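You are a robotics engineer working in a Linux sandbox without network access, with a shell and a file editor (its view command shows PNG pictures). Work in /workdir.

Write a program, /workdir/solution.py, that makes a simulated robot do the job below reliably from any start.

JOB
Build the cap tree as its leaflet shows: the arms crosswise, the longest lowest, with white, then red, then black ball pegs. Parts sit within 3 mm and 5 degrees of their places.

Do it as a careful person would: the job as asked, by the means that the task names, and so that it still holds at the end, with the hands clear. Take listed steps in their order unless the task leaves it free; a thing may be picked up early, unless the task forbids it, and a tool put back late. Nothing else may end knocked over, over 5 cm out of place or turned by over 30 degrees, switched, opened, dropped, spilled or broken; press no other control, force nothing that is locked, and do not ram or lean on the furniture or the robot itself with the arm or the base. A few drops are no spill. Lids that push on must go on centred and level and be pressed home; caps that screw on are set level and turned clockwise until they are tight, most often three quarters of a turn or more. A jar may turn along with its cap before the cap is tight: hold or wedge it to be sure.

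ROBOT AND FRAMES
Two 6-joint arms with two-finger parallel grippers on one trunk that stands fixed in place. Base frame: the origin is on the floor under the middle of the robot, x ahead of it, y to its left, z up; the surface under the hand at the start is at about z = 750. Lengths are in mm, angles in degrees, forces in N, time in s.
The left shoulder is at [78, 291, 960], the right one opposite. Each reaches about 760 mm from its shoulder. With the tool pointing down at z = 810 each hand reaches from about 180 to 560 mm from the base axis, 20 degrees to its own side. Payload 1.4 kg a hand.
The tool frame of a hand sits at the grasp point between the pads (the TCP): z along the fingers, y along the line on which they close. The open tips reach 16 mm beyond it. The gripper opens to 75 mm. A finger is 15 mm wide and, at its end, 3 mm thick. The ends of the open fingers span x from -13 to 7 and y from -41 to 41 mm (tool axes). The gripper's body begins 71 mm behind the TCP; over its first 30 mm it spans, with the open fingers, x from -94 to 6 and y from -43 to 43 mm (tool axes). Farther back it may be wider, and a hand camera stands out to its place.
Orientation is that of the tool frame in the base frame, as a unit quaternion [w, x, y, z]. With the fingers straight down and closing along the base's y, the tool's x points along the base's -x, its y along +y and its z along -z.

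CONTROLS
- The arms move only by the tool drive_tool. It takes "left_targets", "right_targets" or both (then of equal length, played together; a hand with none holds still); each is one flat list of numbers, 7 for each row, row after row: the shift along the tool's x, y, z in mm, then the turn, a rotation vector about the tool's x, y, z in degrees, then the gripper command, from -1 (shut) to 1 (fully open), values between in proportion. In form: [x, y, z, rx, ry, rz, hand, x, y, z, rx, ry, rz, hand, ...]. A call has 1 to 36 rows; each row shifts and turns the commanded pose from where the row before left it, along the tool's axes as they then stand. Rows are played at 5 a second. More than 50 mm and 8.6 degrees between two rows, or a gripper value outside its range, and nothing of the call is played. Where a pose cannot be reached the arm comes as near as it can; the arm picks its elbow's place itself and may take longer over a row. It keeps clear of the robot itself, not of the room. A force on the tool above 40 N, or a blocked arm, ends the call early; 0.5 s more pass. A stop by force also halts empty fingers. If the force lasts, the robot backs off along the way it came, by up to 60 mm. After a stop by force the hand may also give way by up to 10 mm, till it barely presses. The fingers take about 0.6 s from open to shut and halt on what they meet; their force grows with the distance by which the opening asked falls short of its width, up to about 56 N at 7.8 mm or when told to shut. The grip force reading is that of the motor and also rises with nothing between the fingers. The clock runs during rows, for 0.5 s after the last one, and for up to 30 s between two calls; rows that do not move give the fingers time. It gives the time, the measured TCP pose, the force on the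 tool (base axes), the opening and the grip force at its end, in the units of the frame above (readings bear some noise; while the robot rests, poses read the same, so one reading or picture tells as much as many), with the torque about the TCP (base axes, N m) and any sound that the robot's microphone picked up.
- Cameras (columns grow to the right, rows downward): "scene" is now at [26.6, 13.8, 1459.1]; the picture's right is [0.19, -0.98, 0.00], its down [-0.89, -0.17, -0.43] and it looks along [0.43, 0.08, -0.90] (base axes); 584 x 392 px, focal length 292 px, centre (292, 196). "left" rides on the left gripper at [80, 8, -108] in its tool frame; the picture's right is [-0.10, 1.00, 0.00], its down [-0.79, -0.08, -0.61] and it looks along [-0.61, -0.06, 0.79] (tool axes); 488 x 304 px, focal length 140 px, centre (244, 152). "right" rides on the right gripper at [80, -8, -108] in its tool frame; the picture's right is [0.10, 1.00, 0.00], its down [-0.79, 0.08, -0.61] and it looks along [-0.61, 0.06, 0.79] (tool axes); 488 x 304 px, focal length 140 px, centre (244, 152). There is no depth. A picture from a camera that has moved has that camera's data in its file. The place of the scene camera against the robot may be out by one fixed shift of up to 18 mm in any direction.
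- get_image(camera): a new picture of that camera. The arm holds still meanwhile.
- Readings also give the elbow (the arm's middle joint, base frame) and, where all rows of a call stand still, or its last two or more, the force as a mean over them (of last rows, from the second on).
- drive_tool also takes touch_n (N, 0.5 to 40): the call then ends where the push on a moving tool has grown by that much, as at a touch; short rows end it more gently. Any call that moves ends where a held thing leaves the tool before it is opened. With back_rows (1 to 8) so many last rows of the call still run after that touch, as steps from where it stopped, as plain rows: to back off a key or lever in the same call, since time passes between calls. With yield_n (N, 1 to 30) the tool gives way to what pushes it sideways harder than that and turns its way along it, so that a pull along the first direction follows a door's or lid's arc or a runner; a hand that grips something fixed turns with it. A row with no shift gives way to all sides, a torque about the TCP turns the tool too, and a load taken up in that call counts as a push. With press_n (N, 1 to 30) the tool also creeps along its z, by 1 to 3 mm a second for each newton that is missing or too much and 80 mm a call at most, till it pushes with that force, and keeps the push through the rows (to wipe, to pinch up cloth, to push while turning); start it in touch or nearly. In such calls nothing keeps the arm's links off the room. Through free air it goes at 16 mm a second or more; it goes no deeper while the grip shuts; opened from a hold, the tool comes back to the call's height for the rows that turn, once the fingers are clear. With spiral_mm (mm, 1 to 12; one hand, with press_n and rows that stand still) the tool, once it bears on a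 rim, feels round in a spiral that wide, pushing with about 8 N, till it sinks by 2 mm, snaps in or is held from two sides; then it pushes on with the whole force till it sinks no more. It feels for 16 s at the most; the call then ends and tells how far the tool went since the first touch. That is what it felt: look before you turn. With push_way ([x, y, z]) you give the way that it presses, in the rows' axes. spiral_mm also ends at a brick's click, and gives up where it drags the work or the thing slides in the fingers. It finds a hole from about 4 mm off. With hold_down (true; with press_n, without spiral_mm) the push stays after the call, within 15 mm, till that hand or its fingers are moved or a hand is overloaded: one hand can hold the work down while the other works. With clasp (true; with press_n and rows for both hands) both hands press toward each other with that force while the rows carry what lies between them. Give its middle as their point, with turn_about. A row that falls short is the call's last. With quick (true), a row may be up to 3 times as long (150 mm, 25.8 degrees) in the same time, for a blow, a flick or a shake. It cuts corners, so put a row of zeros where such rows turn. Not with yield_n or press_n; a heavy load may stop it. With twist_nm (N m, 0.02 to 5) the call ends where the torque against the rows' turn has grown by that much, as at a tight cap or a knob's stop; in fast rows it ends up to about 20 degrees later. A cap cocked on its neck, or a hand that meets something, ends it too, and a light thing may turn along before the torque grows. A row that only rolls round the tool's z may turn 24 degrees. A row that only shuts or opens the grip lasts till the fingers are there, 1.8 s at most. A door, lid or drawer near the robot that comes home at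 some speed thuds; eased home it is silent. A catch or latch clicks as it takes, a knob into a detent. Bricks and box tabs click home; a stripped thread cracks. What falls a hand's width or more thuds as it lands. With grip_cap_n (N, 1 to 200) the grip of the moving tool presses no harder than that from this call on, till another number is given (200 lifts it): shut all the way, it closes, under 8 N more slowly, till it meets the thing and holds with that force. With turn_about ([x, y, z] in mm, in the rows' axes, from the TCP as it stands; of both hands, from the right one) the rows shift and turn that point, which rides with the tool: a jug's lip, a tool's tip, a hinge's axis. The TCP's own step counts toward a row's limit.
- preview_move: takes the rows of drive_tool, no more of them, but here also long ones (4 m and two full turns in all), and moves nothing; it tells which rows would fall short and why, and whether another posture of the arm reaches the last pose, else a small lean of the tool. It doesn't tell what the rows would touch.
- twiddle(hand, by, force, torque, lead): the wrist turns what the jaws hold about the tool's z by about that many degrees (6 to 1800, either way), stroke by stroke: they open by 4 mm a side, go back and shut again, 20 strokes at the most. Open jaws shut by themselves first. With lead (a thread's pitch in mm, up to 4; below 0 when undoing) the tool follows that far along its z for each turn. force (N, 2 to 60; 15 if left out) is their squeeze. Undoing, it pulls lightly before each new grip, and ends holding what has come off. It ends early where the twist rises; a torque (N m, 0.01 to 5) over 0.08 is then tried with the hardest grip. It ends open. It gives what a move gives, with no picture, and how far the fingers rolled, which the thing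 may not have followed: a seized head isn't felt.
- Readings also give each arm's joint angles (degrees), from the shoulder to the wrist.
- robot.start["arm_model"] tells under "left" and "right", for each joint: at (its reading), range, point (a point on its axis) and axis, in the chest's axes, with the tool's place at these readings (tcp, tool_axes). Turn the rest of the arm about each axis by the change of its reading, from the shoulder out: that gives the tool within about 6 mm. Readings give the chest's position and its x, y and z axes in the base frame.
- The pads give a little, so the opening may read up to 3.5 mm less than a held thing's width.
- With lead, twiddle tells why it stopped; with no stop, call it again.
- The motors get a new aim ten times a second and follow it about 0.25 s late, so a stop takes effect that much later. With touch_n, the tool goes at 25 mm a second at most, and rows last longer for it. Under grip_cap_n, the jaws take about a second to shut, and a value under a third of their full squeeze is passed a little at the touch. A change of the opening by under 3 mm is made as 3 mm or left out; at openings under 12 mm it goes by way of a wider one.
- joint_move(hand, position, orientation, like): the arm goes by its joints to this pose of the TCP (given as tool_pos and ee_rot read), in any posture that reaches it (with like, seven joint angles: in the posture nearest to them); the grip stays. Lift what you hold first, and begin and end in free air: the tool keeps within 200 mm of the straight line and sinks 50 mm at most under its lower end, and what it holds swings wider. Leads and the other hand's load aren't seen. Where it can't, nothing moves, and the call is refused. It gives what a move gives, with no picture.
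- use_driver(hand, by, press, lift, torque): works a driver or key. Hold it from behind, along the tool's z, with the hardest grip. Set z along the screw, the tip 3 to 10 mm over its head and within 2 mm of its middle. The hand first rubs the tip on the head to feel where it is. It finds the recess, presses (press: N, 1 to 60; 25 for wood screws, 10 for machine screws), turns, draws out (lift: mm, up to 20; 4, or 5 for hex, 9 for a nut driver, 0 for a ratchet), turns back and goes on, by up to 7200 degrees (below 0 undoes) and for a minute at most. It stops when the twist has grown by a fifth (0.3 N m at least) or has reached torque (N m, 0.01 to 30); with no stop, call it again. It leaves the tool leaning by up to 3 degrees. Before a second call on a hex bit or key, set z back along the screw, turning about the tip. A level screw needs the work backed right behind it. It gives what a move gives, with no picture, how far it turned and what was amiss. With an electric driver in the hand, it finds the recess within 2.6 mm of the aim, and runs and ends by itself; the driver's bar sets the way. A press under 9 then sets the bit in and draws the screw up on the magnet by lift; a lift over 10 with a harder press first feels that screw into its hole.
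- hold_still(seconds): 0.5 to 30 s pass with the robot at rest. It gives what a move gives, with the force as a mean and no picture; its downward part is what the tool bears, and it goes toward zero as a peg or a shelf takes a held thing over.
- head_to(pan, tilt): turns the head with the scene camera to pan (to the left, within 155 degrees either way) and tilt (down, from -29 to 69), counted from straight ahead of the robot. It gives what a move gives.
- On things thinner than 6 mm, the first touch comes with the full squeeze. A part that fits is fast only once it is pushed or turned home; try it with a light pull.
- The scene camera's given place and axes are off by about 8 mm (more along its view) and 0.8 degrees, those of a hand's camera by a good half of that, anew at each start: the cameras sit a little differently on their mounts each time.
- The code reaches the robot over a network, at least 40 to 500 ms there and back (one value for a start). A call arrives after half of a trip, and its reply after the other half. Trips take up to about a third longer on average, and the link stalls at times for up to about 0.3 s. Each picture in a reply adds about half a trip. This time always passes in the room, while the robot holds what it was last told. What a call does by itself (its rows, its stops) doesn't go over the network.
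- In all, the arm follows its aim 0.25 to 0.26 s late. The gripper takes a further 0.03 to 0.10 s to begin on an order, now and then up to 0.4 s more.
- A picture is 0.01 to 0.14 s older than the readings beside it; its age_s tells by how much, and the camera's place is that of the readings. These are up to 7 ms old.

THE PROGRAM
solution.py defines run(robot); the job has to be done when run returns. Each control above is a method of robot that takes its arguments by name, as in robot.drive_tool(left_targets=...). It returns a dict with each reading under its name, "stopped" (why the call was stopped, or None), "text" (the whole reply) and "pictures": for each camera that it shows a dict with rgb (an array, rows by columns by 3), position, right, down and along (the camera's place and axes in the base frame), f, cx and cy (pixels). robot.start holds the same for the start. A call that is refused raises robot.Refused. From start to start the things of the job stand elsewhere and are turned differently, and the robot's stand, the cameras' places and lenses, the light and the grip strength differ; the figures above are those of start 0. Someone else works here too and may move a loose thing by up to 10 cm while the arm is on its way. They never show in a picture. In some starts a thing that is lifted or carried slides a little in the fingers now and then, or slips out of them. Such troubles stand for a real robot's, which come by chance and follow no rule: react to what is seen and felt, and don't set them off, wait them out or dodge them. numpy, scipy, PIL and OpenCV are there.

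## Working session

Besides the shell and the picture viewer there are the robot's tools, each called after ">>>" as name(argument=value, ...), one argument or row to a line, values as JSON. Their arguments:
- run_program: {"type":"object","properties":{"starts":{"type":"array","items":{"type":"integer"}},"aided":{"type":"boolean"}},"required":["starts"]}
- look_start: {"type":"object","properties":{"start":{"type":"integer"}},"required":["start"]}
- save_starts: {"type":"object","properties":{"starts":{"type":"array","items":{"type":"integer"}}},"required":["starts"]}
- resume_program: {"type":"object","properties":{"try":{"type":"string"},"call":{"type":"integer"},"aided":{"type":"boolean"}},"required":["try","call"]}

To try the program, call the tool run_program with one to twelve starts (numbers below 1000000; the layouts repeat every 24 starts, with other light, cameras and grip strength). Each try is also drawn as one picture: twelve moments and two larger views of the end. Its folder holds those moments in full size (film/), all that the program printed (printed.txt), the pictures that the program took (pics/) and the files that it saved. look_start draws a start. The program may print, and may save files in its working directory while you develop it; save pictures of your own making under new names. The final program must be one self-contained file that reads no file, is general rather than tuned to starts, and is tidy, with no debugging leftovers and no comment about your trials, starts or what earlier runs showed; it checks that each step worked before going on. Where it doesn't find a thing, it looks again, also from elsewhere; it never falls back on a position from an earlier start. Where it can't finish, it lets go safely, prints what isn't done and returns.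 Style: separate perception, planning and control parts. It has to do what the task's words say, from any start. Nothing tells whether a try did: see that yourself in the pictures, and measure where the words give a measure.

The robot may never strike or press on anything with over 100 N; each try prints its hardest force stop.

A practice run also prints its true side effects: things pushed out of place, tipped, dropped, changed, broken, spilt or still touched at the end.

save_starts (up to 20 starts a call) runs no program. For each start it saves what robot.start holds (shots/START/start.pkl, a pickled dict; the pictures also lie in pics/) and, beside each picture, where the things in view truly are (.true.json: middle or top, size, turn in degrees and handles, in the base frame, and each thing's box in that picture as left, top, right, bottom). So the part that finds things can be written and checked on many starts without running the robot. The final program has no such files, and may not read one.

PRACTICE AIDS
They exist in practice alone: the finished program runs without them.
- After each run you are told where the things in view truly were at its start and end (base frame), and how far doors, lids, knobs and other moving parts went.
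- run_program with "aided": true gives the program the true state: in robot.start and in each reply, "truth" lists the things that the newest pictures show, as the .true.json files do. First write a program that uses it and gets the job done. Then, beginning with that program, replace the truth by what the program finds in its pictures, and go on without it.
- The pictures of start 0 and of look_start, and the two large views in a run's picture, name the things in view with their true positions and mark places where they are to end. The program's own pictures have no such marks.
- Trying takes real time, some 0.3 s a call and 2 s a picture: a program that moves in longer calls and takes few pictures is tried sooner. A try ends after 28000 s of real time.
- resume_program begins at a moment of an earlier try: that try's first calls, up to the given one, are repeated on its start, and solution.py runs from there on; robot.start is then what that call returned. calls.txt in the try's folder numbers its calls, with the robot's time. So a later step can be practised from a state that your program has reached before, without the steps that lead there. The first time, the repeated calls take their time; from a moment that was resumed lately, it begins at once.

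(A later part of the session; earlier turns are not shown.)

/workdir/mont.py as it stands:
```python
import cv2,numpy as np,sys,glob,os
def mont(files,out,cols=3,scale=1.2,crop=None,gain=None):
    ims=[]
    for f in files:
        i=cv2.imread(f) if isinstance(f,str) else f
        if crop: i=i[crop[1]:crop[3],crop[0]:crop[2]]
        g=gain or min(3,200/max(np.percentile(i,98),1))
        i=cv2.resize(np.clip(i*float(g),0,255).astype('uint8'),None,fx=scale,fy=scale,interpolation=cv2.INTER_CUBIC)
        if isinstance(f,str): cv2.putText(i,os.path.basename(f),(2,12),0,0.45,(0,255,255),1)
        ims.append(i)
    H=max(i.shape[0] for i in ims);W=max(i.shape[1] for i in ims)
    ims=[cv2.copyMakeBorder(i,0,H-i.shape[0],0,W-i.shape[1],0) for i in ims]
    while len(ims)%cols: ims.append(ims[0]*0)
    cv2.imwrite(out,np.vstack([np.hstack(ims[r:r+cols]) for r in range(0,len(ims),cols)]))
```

```bash
cd /workdir && grep -n -B14 -A6 "TROUBLE the tree is not" runs/021_start2/log.txt | cut -c1-230 | head -70
```

```text
552-play left 3 {} lag [-1.5 -0.  -1.4 -0.1  0.2 -0.2] F [-0.8  0.7  1.2] gap 52.20 False
553-play left 1 {} lag [-1.6  0.3 -0.4 -0.2 -0.1 -0.3] F [-0.6 -1.1 -0.2] gap 52.20 False
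554-play left 1 {} lag [-2.4  0.8 -0.9 -0.1 -0.  -0.3] F [ 1.  -0.1 -0.8] gap 52.20 False
555-play left 3 {} lag [-2.6  0.9 -1.1 -0.1 -0.1 -0. ] F [ 0.   0.4 -0.8] gap 33.10 False
556-play left 3 {} lag [-0.6 -0.   0.7 -0.3 -0.5  0.1] F [ 0.7 -0.8 -1.7] gap 33.10 False
557-look 73 left t730 reg 0.70 bb:77/38 la:71/98 ff:77/82 sa:27/86? bb:96/96 tt:67/56 rp:85/78 wp:66/79
558-   recapture medium arm here 36.4 0.66 best 36.5 0.66 c0.91 [-0.1  0.4 -0.8  0.5 -0.1 -0.3] False
559-   held medium arm [346.  100.8 786.8] tilt 0 err [-0.8 -3.9 -1.2  1.1  0.6]
560-play left 29 {} lag [-2.8 -0.2 -1.  -0.3  0.6  0.1] F [ 0.3  0.  -0.7] gap 33.10 False
561-look 74 left t743 reg 0.70 
562-   recapture medium arm here 49.0 0.74 best 49.2 0.74 c0.97 [ 0.5  0.1 -0.   0.   0.2  0.2] False
563-   in hand q0.74 c0.97 [ 0.5  0.1 -0.   0.   0.2  0.2] False
564-   watch medium arm off [ 2.6  0.9 77.3  0.2 -0.6 -0.1] bt 0.3 true 0 relerr [-4.4  0.6  0.3 -2.2 -0.7]
565-   recapture foot here 5.2 0.74 best 5.9 0.75 c0.00 [-3.4  0.9 -0.7  0.1  0.1 -0.9] False
566:TROUBLE the tree is not where it was
567-MOVE medium arm [ 492.9   85.2 1018.7] left cost 7.6 stop [319.4 146.1 757.9] t0 griptilt 50 op 51 z [  1. -77. -64.] [  2. -77. -64.]
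568-play left 26 {} lag [-1.4 -0.5 -0.4 -0.4  0.2  0.3] F [-0.6 -0.1  0.2] gap 33.10 False
569-look 75 left t756 reg 0.67 bb:76/84 la:68/95 ff:76/84 sa:38/87? bb:95/86 tt:75/56 rp:73/74 wp:79/66
570-   recapture medium arm here 26.4 0.60 best 26.1 0.60 c0.80 [ 0.2  0.1 -0.2  0.1 -0.   0. ] False
571-   in hand q0.60 c0.80 [ 0.3  0.1 -0.3  0.2  0.1  0.1] False
572-   watch medium arm off [ 2.6  0.5 34.3  0.3 -0.5 -0.3] bt 0.0 true 0 relerr [-0.1  0.6 -1.3 -0.3  0.6]
--
612-play left 3 {} lag [-1.8  0.7 -0.5  0.3 -0.  -0. ] F [-0.7  0.4  2.1] gap 52.20 False
613-play left 1 {} lag [-1.7  1.2  0.1  0.2  0.2  0. ] F [-1.3  0.   0.6] gap 52.20 False
614-play left 1 {} lag [-2.4  1.   0.5  0.3  0.5 -0.1] F [-0.5  0.5  0.2] gap 52.20 False
615-play left 3 {} lag [-2.5  1.2  0.2  0.1  0.3 -0.1] F [ 0.  -0.4  0.2] gap 33.10 False
616-play left 3 {} lag [-1.6  0.7  1.2  0.1  0.1 -0.2] F [ 1.5 -0.5 -2.9] gap 33.10 False
617-look 85 left t819 reg 0.73 bb:70/46 la:72/98 ff:77/83 sa:49/73 bb:94/82 tt:79/58 rp:72/79
618-   recapture medium arm here 21.4 0.83 best 20.7 0.83 c0.94 [ 0.4  2.2  0.2  0.1  0.  -0.1] False
619-   held medium arm [319.8 146.1 788. ] tilt 0 err [-2.7 -3.5 -1.   2.1  0.5]
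620-play left 26 {} lag [-1.3 -0.2 -0.2 -0.3  0.3 -0. ] F [-4.7  0.9 -3. ] gap 33.10 False
621-look 86 left t830 reg 0.77 bb:90/16 tt:67/49
622-   recapture medium arm here 24.3 0.90 best 24.9 0.90 c0.83 [ 0.6 -0.9 -0.5 -0.2 -0.5  0.1] False
623-   in hand q0.90 c0.83 [ 0.6 -0.7 -0.5 -0.2 -0.6  0.1] False
624-   watch medium arm off [ 3.4  1.4 78.4  0.4 -0.3  0.1] bt 0.2 true 0 relerr [-0.5  1.   1.4 -1.  -0.6]
625-   recapture foot here 4.3 0.70 best 4.2 0.68 c0.00 [ 1.5  2.4  0.3 -0.   0.   0.5] False
626:TROUBLE the tree is not where it was
627-MOVE medium arm [ 494.    86.3 1019.7] left cost 8.6 stop [320.4 147.1 757.9] t0 griptilt 45 op 51 z [  2. -70. -71.] [  3. -71. -71.]
628-play left 26 {} lag [-2.2 -1.   0.  -0.6  0.4  0.1] F [-0.4  0.5 -1.2] gap 33.10 False
629-look 87 left t843 reg 0.73 bb:69/30 la:82/92 ff:75/88 sa:37/73? bb:86/78 tt:75/57 rp:69/83
630-   recapture medium arm here 20.5 0.82 best 21.1 0.82 c0.95 [ 0.5 -0.4 -0.4 -0.2 -1.2  0.1] False
631-   in hand q0.82 c0.95 [ 0.5 -0.3 -0.4 -0.2 -1.2  0.1] False
632-   watch medium arm off [ 1.5  1.2 44.1  0.5 -0.5 -0.2] bt 0.0 true 0 relerr [-0.7  1.4 -0.4 -0.2 -0.3]
```

```bash
cd /workdir && cat src/e_tracking.py src/k_rig.py src/l_scout.py
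```

```text
# =============================================================================
# Perception: following the known things from picture to picture
# =============================================================================

BOARD_POINTS = np.array(list(product(range(-165, 170, 15), range(-300, 305, 15), [8.5])), float)
# A part that has slid home is nearer to its seat than this, and one that has stuck is farther (mm, degrees).
SEATED = np.array([4.5, 8.0])


def sight_noise(view, body):
    """What a fit can't be trusted on: a fraction of a pixel, and the range told from a small outline."""
    sight = body.centre - view.eye
    distance, radius = norm(sight), body.shape.radius
    pixel = distance / view.f
    range_noise = 0.25 * pixel * max(1.0, distance / radius)
    noise = spread(0.15 * pixel, np.degrees(0.25 * pixel / radius))
    noise[:3, :3] += np.outer(sight, sight) * (range_noise / distance) ** 2
    return noise


def colour_match(view, body, blockers):
    """The share of the body's visible surface that has its colour, and the size of that in pixels."""
    shape = body.shape
    points, normals = apply(body.T, shape.skin + 0.5 * shape.normals), shape.normals @ body.T[:3, :3].T
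    sight = view.eye - points
    facing = (normals * sight).sum(1) / norm(sight, axis=1)
    points = points[(facing > 0.4) & view.sees(points, list(blockers) + [body.solid])]
    if not len(points):
        return 0.0, 0.0
    uv, depth = view.project(points)
    return view.sample(uv, view.shares[body.colour]).mean(), ((6 * view.f / depth) ** 2).sum()


class Tracker:
    """Brings pictures into the belief."""

    def __init__(self, belief):
        self.belief, self.board_tone = belief, {}
        self.finger_fits = dict.fromkeys(SIDE, 0)

    @property
    def board(self):
        return self.belief.of_kind("board")[0]

    def frame(self, camera, picture):
        """The view of a new picture, with the robot masked out."""
        belief, view = self.belief, View(camera, picture)
        if camera in SIDE:
            belief.moved(camera, view.T @ inv(belief.mount[camera]))
            self._fit_fingers(view)
        else:
            belief.mount[camera] = view.T
        self._mask_robot(view)
        return view

    def absorb(self, view):
        """Learn from a view. Its `fits` then tell how each body in sight matched."""
        self._register(view)
        self._sort_colours(view)
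        order = sorted(self.belief.bodies, key=lambda b: -b.shape.radius)
        view.fits = {body: self.measure(view, body) for body in order if body.parent not in SIDE}
        view.anchor = inv(self.board.T) @ view.T
        return view

    def renew(self, views):
        """Bring earlier views in line with where the board is now believed to be."""
        for view in views:
            view.T = self.board.T @ view.anchor
        return views

    def rest_on_ground(self, body):
        """Take in that a body which stands about upright on the table or the board does so exactly."""
        base, board = body.T[:3, 3], self.board
        ground, level, deviations = None, TABLE_Z, (0.3, 0.03, 0.03)
        if body is not board:
            sole = body.shape.skin[body.shape.skin[:, 2] < 0.5]
            outside = board.distance(at_level(apply(body.T, sole)[:, :2], board.T[2, 3] + 4))
            on_board, off_board = (outside < 0).mean() > 0.6, outside.min() > 2
            in_rack = min(norm((apply(board.T, [*hole, 0]) - base)[:2]) for hole in RACK_HOLES) < 9
            ground, deviations = board, (0.3, 0.2, 0.2)
            level = board.T[2, 3] + 8 * on_board + 2 * (in_rack and body.kind == "peg")
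            if not (on_board or off_board) or abs(base[2] - level) > 6 or angle(body.axis, Z) > 12:
                return
            if body.kind == "peg":
                deviations = (0.3, 0.5, 0.5)
        H = self.belief.between(body, ground, base)[0][2:5]
        self.belief.settle(H, np.r_[level - base[2], rotvec(turn_onto(body.axis, Z))[:2]], deviations)

    def adopt(self, place):
        """If a loose part sits home at a place of the tree, make it that place's part. Returns whether one does."""
        place.part = None
        if place.base in self.belief.bodies:
            for body in self.belief.of_kind(place.name):
                if body.parent is None and (norm(place.offset(body, place.seat).reshape(2, 3), axis=1) < SEATED).all():
                    place.part = body
                    self.belief.attach(body, place.base)
                    self.rest_in_seat(place)
                    return True
        return False

    def rest_in_seat(self, place):
        """Take in that a seated part has no more play against its base than the fit leaves."""
        part, seat = place.part, place.seat
        H = self.belief.between(part, place.base, seat[:3, 3])[0][:5]
        play = np.array([0.5, 0.5, 0.3, 0.4, 0.4]) * (2 if part.kind == "peg" else 1)
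        self.belief.settle(H, -place.offset(part, seat)[:5], play)

    def _aim(self, view):
        view.T = self.belief.frame(("camera", view.camera))

    def _mask_robot(self, view):
        self._aim(view)
        view.mask_shape(CHEST, CHEST_MARGIN, [body for body in self.belief.bodies if body.kind != "board"])
        for hand in SIDE:
            T, places, axes = self.belief.arm(hand, self.belief.joints[hand])
            opening = self.belief.opening[hand]
            if hand == view.camera:
                for hull in gripper_hulls(opening):
                    view.paint(view.free, apply(T, hull), 0)
            else:
                spheres = gripper_spheres(opening)
                view.mask_spheres(apply(T, spheres[:, :3]), spheres[:, 3] + 6)
                view.mask_spheres(*link_spheres(places, axes))

    def _fit_fingers(self, view):
        """Find how the camera sits on its gripper, from the first pictures of the empty fingers."""
        belief, hand = self.belief, view.camera
        if self.finger_fits[hand] >= 5 or belief.riders(hand) or belief.opening[hand] < 30:
            return
        self._aim(view)
        T = belief.frame(hand)
        H, S = belief.between(hand, ("camera", hand), T[:3, 3])
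        ends = finger_edges(belief.opening[hand])
        fit = Fit([view], lambda _, motion: [apply(motion @ T, p) for p in ends], T[:3, 3], S + spread(1, 0.2))
        if fit.quality > 0.6:
            self.finger_fits[hand] += 1
            belief.learn(H, fit.information, fit.pull, spread((1, 1, 2.5), 1, T[:3, :3]))

    def _register(self, view):
        """Place the camera against all the things at rest, taken as one."""
        belief = self.belief
        self._aim(view)
        H, S = belief.between(self.board, ("camera", view.camera), view.eye)
        resting = [body.solid for body in belief.bodies if body.parent not in SIDE]
        carried = [body.solid for body in belief.bodies if body.parent in SIDE]
        fit = view.registration = fit_things([view], resting, view.eye, 1.5 * S + spread(1, 0.2), carried)
        if fit.size > 20 and fit.quality > 0.3:
            belief.learn(H, fit.information, fit.pull, spread(2, 0.4))
        self._aim(view)

    def _sort_colours(self, view):
        points = apply(self.board.T, BOARD_POINTS)
        steep = view.eye[2] - points[:, 2] > 0.6 * norm(view.eye - points, axis=1)
        points = points[steep & view.sees(points, [body.solid for body in self.belief.bodies])]
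        if len(points) > 150 or (len(points) and view.camera not in self.board_tone):
            self.board_tone[view.camera] = np.median(view.sample(view.project(points)[0], view.tones), 0)
        view.sort_colours(self.board_tone.get(view.camera, self.board_tone["scene"]), self.board)

    def match(self, view, body, slack=0.0):
        """Fit one body where it is expected, give or take `slack`."""
        belief = self.belief
        self._aim(view)
        H, S = belief.between(body, ("camera", view.camera), body.centre)
        others = [other.solid for other in belief.bodies if other is not body]
        fit = fit_things([view], [body.solid], body.centre, 2 * S + spread(0.7, 0.3) + slack, others)
        fit.sway, fit.strayed = H, fit.misfit(S + 3 * sight_noise(view, body)) > 4.5
        fit.colour, fit.pixels = colour_match(view, Body(body.name, fit.motion @ body.T), others)
        plain = fit.colour > 0.2 or body.kind == "board" or (fit.size > 9 and fit.quality > 0.7)
        fit.found = fit.size > 5 and fit.quality > 0.4 and plain
        return fit

    def measure(self, view, body, fit=None):
        """Learn from a good match of one body. One that is far off is put down to the body having moved."""
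        fit = fit or self.match(view, body)
        if fit.found:
            if fit.strayed and body.kind != "board":
                self.belief.loosen(body, np.outer(fit.twist, fit.twist) + np.diag(fit.twist ** 2) / 4)
            self.belief.learn(fit.sway, fit.information, fit.pull, sight_noise(view, body))
            self._aim(view)
        return fit

    def recapture(self, view, body, slack, tries=24):
        """Look for a body, with all that it bears, that may have moved by as much as `slack`.

        The belief changes only where another pose matches clearly better. Returns whether it did.
        """
        belief, pivot = self.belief, body.centre
        family = belief.family(body)
        others = [other.solid for other in belief.bodies if other not in family]
        near = 2 * belief.between(body, ("camera", view.camera), pivot)[1] + spread(0.7, 0.3)
        self._aim(view)

        def attempt(motion, prior):
            fit = fit_things([view], [(b.shape, motion @ b.T) for b in family], apply(motion, pivot), prior, others)
            return fit.score, fit.quality, fit.motion @ motion

        here = attempt(np.eye(4), near)
        guesses = np.random.default_rng(0).multivariate_normal(np.zeros(6), slack, tries)
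        guesses[0] = 0
        score, quality, motion = max((attempt(twist(d, pivot), near + slack / 8) for d in guesses), key=lambda a: a[0])
        colour = colour_match(view, Body(body.name, motion @ body.T), others)[0]
        moved = score > here[0] + 4 + 0.15 * abs(here[0]) and quality > max(0.5, here[1] + 0.08) and colour > 0.3
        note("   recapture", body.name, "here %.1f %.2f" % here[:2], "best %.1f %.2f c%.2f" % (score, quality, colour), gap_between(body.T, motion @ body.T, pivot), moved)  #DBG
        if moved:
            belief.displace(body, motion @ body.T, slack / 30)
            self.measure(view, body)
        return moved
class Rig:
    """The robot together with what is believed: it takes pictures and moves the hands through free room."""

    def __init__(self, robot):
        self.robot, self.belief, self.space = robot, Belief(robot.start), Space()
        self.tracker, self.misses = Tracker(self.belief), Counter()
        self.arms = {hand: Arm(robot, self.belief, hand) for hand in SIDE}

    def picture(self, camera):
        reply = self.robot.get_image(camera=camera)
        self.truth = truth_of(reply)  #DBG
        return self.tracker.frame(camera, reply["pictures"][camera])

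    def look(self, camera):
        """A new view, learned from. `misses` counts how often in a row a body in plain sight was not there."""
        view = self.tracker.absorb(self.picture(camera))
        for body, fit in view.fits.items():
            self.misses[body] = 0 if fit.found else self.misses[body] + (fit.pixels > 120 and fit.colour < 0.15 and fit.quality < 0.5)
        debug_view(self, view)  #DBG
        return view

    def lost(self):
        return [body for body in self.belief.bodies if self.misses[body] >= 2 and body.kind != "board"]

    def held(self, hand):
        return next(iter(self.belief.riders(hand)), None)

    def planner(self, body, grips=None):
        return Planner(self.belief, self.space, self.belief.bodies, body, grips)

    def room(self, hand):
        belief, load = self.belief, self.held(hand)
        return Room(belief, self.space, [body for body in belief.bodies if body is not load], hand, belief.opening[hand],
                    load and (load.shape, load.local), belief.joints[other(hand)])

    def travel(self, hand, goal):
        """Go to these joint angles; the other hand makes way first."""
        self.park(other(hand))
        self._go(hand, goal)

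    def park(self, hand):
        if np.abs(self.belief.joints[hand] - PARKED[hand]).max() > 4:
            self._go(hand, PARKED[hand])

    def _go(self, hand, goal):
        start = self.belief.joints[hand]
        path = self.room(hand).route(start, goal) if self.belief.bodies else np.linspace(start, goal, 20)
        if path is None:
            raise Trouble(f"no free way for the {hand} arm")
        self.arms[hand].follow(path, 26.0 if self.held(hand) else 38.0)

    def view_of(self, point, distance, slope, avoid=(), hands=None):
        """A view of the point from a hand's camera, not from near the `avoid` views; None if there is none."""
        for hand in hands or sorted(SIDE, key=lambda hand: norm(point - SHOULDER[hand])):
            self.park(other(hand))
            room, start = self.room(hand), self.belief.joints[hand]
            for goal in room.vantage(point, distance, slope, start, [view.eye for view in avoid])[:4]:
                path = room.route(start, goal)
                if path is not None:
                    self.arms[hand].follow(path, 38.0)
                    return self.look(hand)
        return None

# =============================================================================
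# Control: looking for the parts
# =============================================================================

HEAD_POSES = [(0, 60), (0, 50), (15, 66), (-15, 66)]
# Points of the board's frame that each hand looks at on its tour.
TOURS = {"left": [(0, 90, 0), (30, 250, 0)], "right": [(-30, -130, 0), (50, -300, 0)]}
# Distance and slope of the camera's sight.
TOUR_VIEW, CLOSE_VIEW = (350.0, 78.0), (215.0, 52.0)


class Scout:
    """Finds the things, and finds them again when they have been moved.

    `decoys` are things that look like parts while none is missing; `vain` counts the latest surveys that fell short.
    """

    def __init__(self, rig):
        self.rig, self.belief, self.tracker = rig, rig.belief, rig.tracker
        self.views, self.decoys, self.surveys, self.vain = [], [], 0, 0
        self.rng = np.random.default_rng(0)

    def missing(self):
        return list((Counter(PART_NAMES) - Counter(body.name for body in self.belief.bodies)).elements())

    def survey(self, places):
        """Look over the table with all cameras: drop what is gone, find what is missing, map the rest."""
        rig, scatter = self.rig, 45.0 * min(self.surveys, 2)
        if self.vain > 1:
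            self._drop_doubtful()
        self.surveys += 1
        self.views = [self.overview()]
        self._drop_gone()
        for body in self._find([name for name in self.missing() if name == "foot" or name in ARM_LENGTH]):
            if body.merit > 0.6:
                self._take_in(body)
        self._map_clutter()
        for hand, points in TOURS.items():
            for point in apply(self.tracker.board.T, points) + at_level(self.rng.uniform(-1, 1, (2, 2)) * scatter, 0):
                self.views += filter(None, [rig.view_of(point, *TOUR_VIEW, hands=[hand])])
        self._drop_gone()
        for place in places:
            if place.name in self.missing() and place.part not in self.belief.bodies and place.base in self.belief.bodies:
                self._find_seated(place)
        self._complete(self.decoys if self.vain < 4 else [])
        self.vain = self.vain + 1 if self.missing() else 0
        if not self.vain and not self.decoys:
            self.decoys = self._find(["block", "top"])

    def overview(self):
        """A view from the head, with the hands out of the way."""
        rig = self.rig
        for hand in SIDE:
            rig.park(hand)
        if self.belief.bodies:
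            return rig.look("scene")
        for pan, tilt in HEAD_POSES:
            rig.robot.head_to(pan=pan, tilt=tilt)
            view = rig.picture("scene")
            T = find_board(view)
            if T is not None:
                self.belief.add(Body("board", T), spread(6, 1), ("camera", "scene"))
                self.tracker.rest_on_ground(self.tracker.board)
                return self.tracker.absorb(view)
        raise Trouble("the board was not found")

    def _find(self, names, ruled_out=()):
        return find_parts(self.tracker.renew(self.views), self.belief.bodies + list(ruled_out), names)

    def _take_in(self, body):
        self.belief.add(body, rest_spread(body), self.tracker.board)
        self.tracker.rest_on_ground(body)
        debug_body(self.rig, "take in %.2f" % body.merit, body)  #DBG

    def _drop_doubtful(self):
        """Forget the loose parts that were never plain to see: one of them may have been taken for another."""
        for body in [body for body in self.belief.bodies if body.parent is None and body.merit < 0.68]:
            if body.kind in ("block", "top", "peg"):
                self.belief.forget(body)

    def _drop_gone(self):
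        """Forget the bodies that most views show not to be there any more, with all that they bear."""
        for body in self.belief.bodies[1:]:
            fits = [view.fits[member] for view in self.views for member in self.belief.family(body) if member in view.fits]
            fits = [fit for fit in fits if fit.pixels > 60 and (fit.size > 5 or fit.colour < 0.2)]
            if body in self.belief.bodies and fits and np.mean([fit.colour * fit.found for fit in fits]) < 0.12:
                note("gone", body.name, body.centre)  #DBG
                if body.kind == "foot" and self.belief.riders(body):
                    self._find_tree(body)
                else:
                    for member in self.belief.family(body)[::-1]:
                        self.belief.forget(member)
        self.rig.misses.clear()

    def _find_tree(self, foot):
        """Find the foot again, with all that it bears."""
        family = self.belief.family(foot)
        views, others = self.tracker.renew(self.views), [body for body in self.belief.bodies if body not in family]
        fits = []
        for guess, yaw in product(rank_parts(views, others, [foot.name])[:2], range(-90, 90, 6)):
            motion = twist(np.r_[guess.centre - foot.centre, 0, 0, yaw], foot.centre)
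            fit = fit_things(views, [(body.shape, motion @ body.T) for body in family], guess.centre,
                             spread((4, 4, 1), (0.3, 0.3, 4)), [body.solid for body in others])
            fits.append((fit.score, fit.quality, fit.motion @ motion @ foot.T))
        _, quality, T = max(fits, key=lambda fit: fit[0], default=(0, 0, None))
        if quality < 0.45:
            raise Misplaced("the tree was not found")
        self.belief.displace(foot, T, spread((3, 3, 0.5), (0.2, 0.2, 2)))
        for view in views:
            view.fits = {body: fit for body, fit in view.fits.items() if body not in family}

    def _find_seated(self, place):
        """Take in a missing part if it turns out to be at this place of the tree."""
        views, others = self.tracker.renew(self.views), [body.solid for body in self.belief.bodies]
        body = Body(place.name, place.seat)
        fit = fit_things(views, [body.solid], body.centre, spread((2, 2, 5), 3), others)
        body = Body(place.name, fit.motion @ body.T)
        shares, pixels = np.transpose([colour_match(view, body, others) for view in views])
        if fit.quality > 0.5 and shares @ pixels > 0.4 * pixels.sum():
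            self.belief.add(body, spread(2, 3), place.base)
            self.tracker.adopt(place)

    def _map_clutter(self):
        clutter = Clutter()
        clutter.carve(self.tracker.renew(self.views), self.belief.bodies)
        self.rig.space.set_clutter(clutter)
        self.clutter = clutter  #DBG

    def _complete(self, ruled_out):
        """Take in the parts that are plain to see, and inspect the doubtful candidates."""
        for _ in range(5):
            found = self._find(self.missing(), ruled_out)
            doubtful = [b for b in found if b.merit < 0.62 or angle(b.axis, Z) > 12 or b.colour == "black"]
            for body in found:
                if body not in doubtful:
                    self._take_in(body)
            self._map_clutter()
            ruled_out = ruled_out + [body for body in doubtful if not self._inspect(body)]
            if not found or not self.missing():
                break
        self._map_clutter()

    def _inspect(self, suspect):
        """Look closely at a candidate from two sides, and take in the missing part that lies there, if any."""
        close = []
        for _ in range(2):
            close += filter(None, [self.rig.view_of(suspect.centre, *CLOSE_VIEW, avoid=close)])
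        views = self.tracker.renew(close if len(close) > 1 else close + self.views)
        self.views += close
        names = [name for name in self.missing() if Body(name, np.eye(4)).colour == suspect.colour]
        best = rank_parts(views, self.belief.bodies, names, suspect)[:1]
        if best and best[0].merit > max(0.59 - 0.03 * self.vain, 0.5):
            self._take_in(best[0])
            return True
        return False
```

```bash
cd /workdir && export OMP_NUM_THREADS=1 && ls runs/021_start2 | grep -c . && python3 -c "
from mont import mont
d='runs/021_start2/'
mont([d+'o074_left.jpg',d+'o086_left.jpg',d+'o138_left.jpg',d+'o189_right.jpg' if __import__('os').path.exists(d+'o189_right.jpg') else d+'o189_left.jpg'],'m.png',2,0.8)
"; grep -n "TROUBLE\|^MOVE\|^PLAN\|^gone\|take in" runs/021_start2/log.txt | cut -c1-200 | tail -48
```

```text
243
260:PLAN wp 0.0 wp 1.7 ma 8.1 bb 0.1 rp 1.0 rp 0.0 sa 1.8 tt 1.5 bp 6.6 bp 1.7
261:MOVE white peg [ 593.3 -116.2  799.9] right cost 0.0 direct griptilt 29 op 55 z [ 47.  16. -87.] [ 50.   0. -87.]
316:PLAN wp 1.7 ma 8.0 bb 0.1 rp 1.1 rp 0.0 sa 1.8 tt 1.5 bp 6.5 bp 1.7
317:MOVE white peg [ 295.2 -233.8  792.1] left cost 1.7 direct griptilt 50 op 55 z [-24. -72. -65.] [ 67. -38. -64.]
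500:PLAN ma 8.1 bb 0.1 rp 1.1 rp 0.0 sa 1.7 tt 1.5 bp 7.9 bp 1.7
501:MOVE medium arm [465.4 361.9 764.3] left cost 7.3 stop [349.3 100.1 757.9] t0 griptilt 50 op 51 z [ 77.  -0. -64.] [ 21. -74. -64.]
541:PLAN ma 2.2 bb 0.1 rp 1.3 rp 0.0 sa 1.7 tt 1.5 bp 7.9 bp 1.7
542:MOVE medium arm [348.8  99.5 764.9] left cost 2.2 direct griptilt 50 op 51 z [ 21. -74. -64.] [  2. -77. -64.]
566:TROUBLE the tree is not where it was
567:MOVE medium arm [ 492.9   85.2 1018.7] left cost 7.6 stop [319.4 146.1 757.9] t0 griptilt 50 op 51 z [  1. -77. -64.] [  2. -77. -64.]
600:PLAN ma 4.1 bb 0.1 rp 3.8 rp 0.0 sa 1.7 tt 13.5 bp 12.5 bp 2.1
601:MOVE medium arm [320.1 145.5 764.8] left cost 4.1 direct griptilt 45 op 51 z [  3. -71. -71.] [  1. -71. -71.]
626:TROUBLE the tree is not where it was
627:MOVE medium arm [ 494.    86.3 1019.7] left cost 8.6 stop [320.4 147.1 757.9] t0 griptilt 45 op 51 z [  2. -70. -71.] [  3. -71. -71.]
660:PLAN ma 5.0 bb 0.1 rp 3.8 rp 0.0 sa 1.7 tt 10.8 bp 40.0 bp 2.0
661:MOVE medium arm [321.3 146.9 764.9] left cost 5.0 direct griptilt 20 op 51 z [  1. -34. -94.] [  0. -34. -94.]
783:PLAN bb 0.1 rp 4.0 rp 0.0 sa 1.6 tt 10.6 bp 40.0 bp 2.0
784:MOVE block [354.4 471.  791.7] left cost 0.1 direct griptilt 40 op 51 z [ 62.  17. -77.] [ 64.   1. -76.]
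844:PLAN rp 4.2 rp 0.0 sa 1.6 tt 11.0 bp 40.0 bp 2.1
845:MOVE red peg [490.5 -79.8 801.9] right cost 4.2 direct griptilt 48 op 55 z [ 70.  25. -67.] [ 73.  17. -66.]
915:PLAN rp 0.0 sa 1.7 tt 40.0 bp 40.0 bp 2.9
916:MOVE red peg [ 346.5 -156.6  801.8] left cost 0.0 direct griptilt 29 op 55 z [ 32. -36. -87.] [ 43.  26. -87.]
975:PLAN sa 1.6 tt 40.0 bp 40.0 bp 2.9
976:MOVE short arm [464.9 230.6 768.3] left cost 1.6 direct griptilt 40 op 51 z [ 68.   1. -73.] [ 64.   1. -77.]
982:TROUBLE the short arm is not where it was
986:   take in 0.78 short arm [464.9 221.9 765. ] tilt 0 err [-3.6  0.2 -0.   1.3  0. ]
996:PLAN sa 4.5 tt 40.0 bp 40.0 bp 7.9
997:MOVE short arm [463.7 222.4 764.9] left cost 4.5 direct griptilt 40 op 51 z [ 64.  -6. -76.] [ 64.   1. -77.]
1062:PLAN tt 40.0 bp 40.0 bp 8.8
1063:TROUBLE no way to bring the top to its place
1076:PLAN tt 40.0 bp 40.0 bp 7.8
1077:TROUBLE no way to bring the top to its place
1089:PLAN tt 40.0 bp 40.0 bp 8.3
1090:TROUBLE no way to bring the top to its place
1102:PLAN tt 40.0 bp 40.0 bp 3.5
1103:TROUBLE no way to bring the top to its place
1115:PLAN tt 12.8 bp 40.0 bp 2.3
1116:MOVE top [ 607.3 -210.   798.1] right cost 12.3 stop [336.5 229.  757.9] t0 griptilt 43 op 65 z [ 49. -49. -72.] [ 48.  50. -72.]
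1158:PLAN tt 0.5 bp 40.0 bp 2.3
1159:MOVE top [337.5 228.7 797.7] left cost 0.5 direct griptilt 50 op 65 z [ 22. -73. -64.] [ 67. -37. -64.]
1220:PLAN bp 40.0 bp 2.2
1221:TROUBLE no way to bring the black peg to its place
1232:gone white peg [632.7  87.6 891.7]
1249:TROUBLE not found: white peg
1260:PLAN bp 9.2 bp 14.6
1261:MOVE black peg [ 532.9 -172.4  799.9] left cost 9.2 direct griptilt 56 op 55 z [ 68. -46. -57.] [ 53. -64. -56.]
1338:PLAN bp 15.1
1339:MOVE black peg [ 378.1 -242.9  791.8] right cost 15.1 direct griptilt 56 op 55 z [ 60. -57. -55.] [  9.  83. -56.]
```

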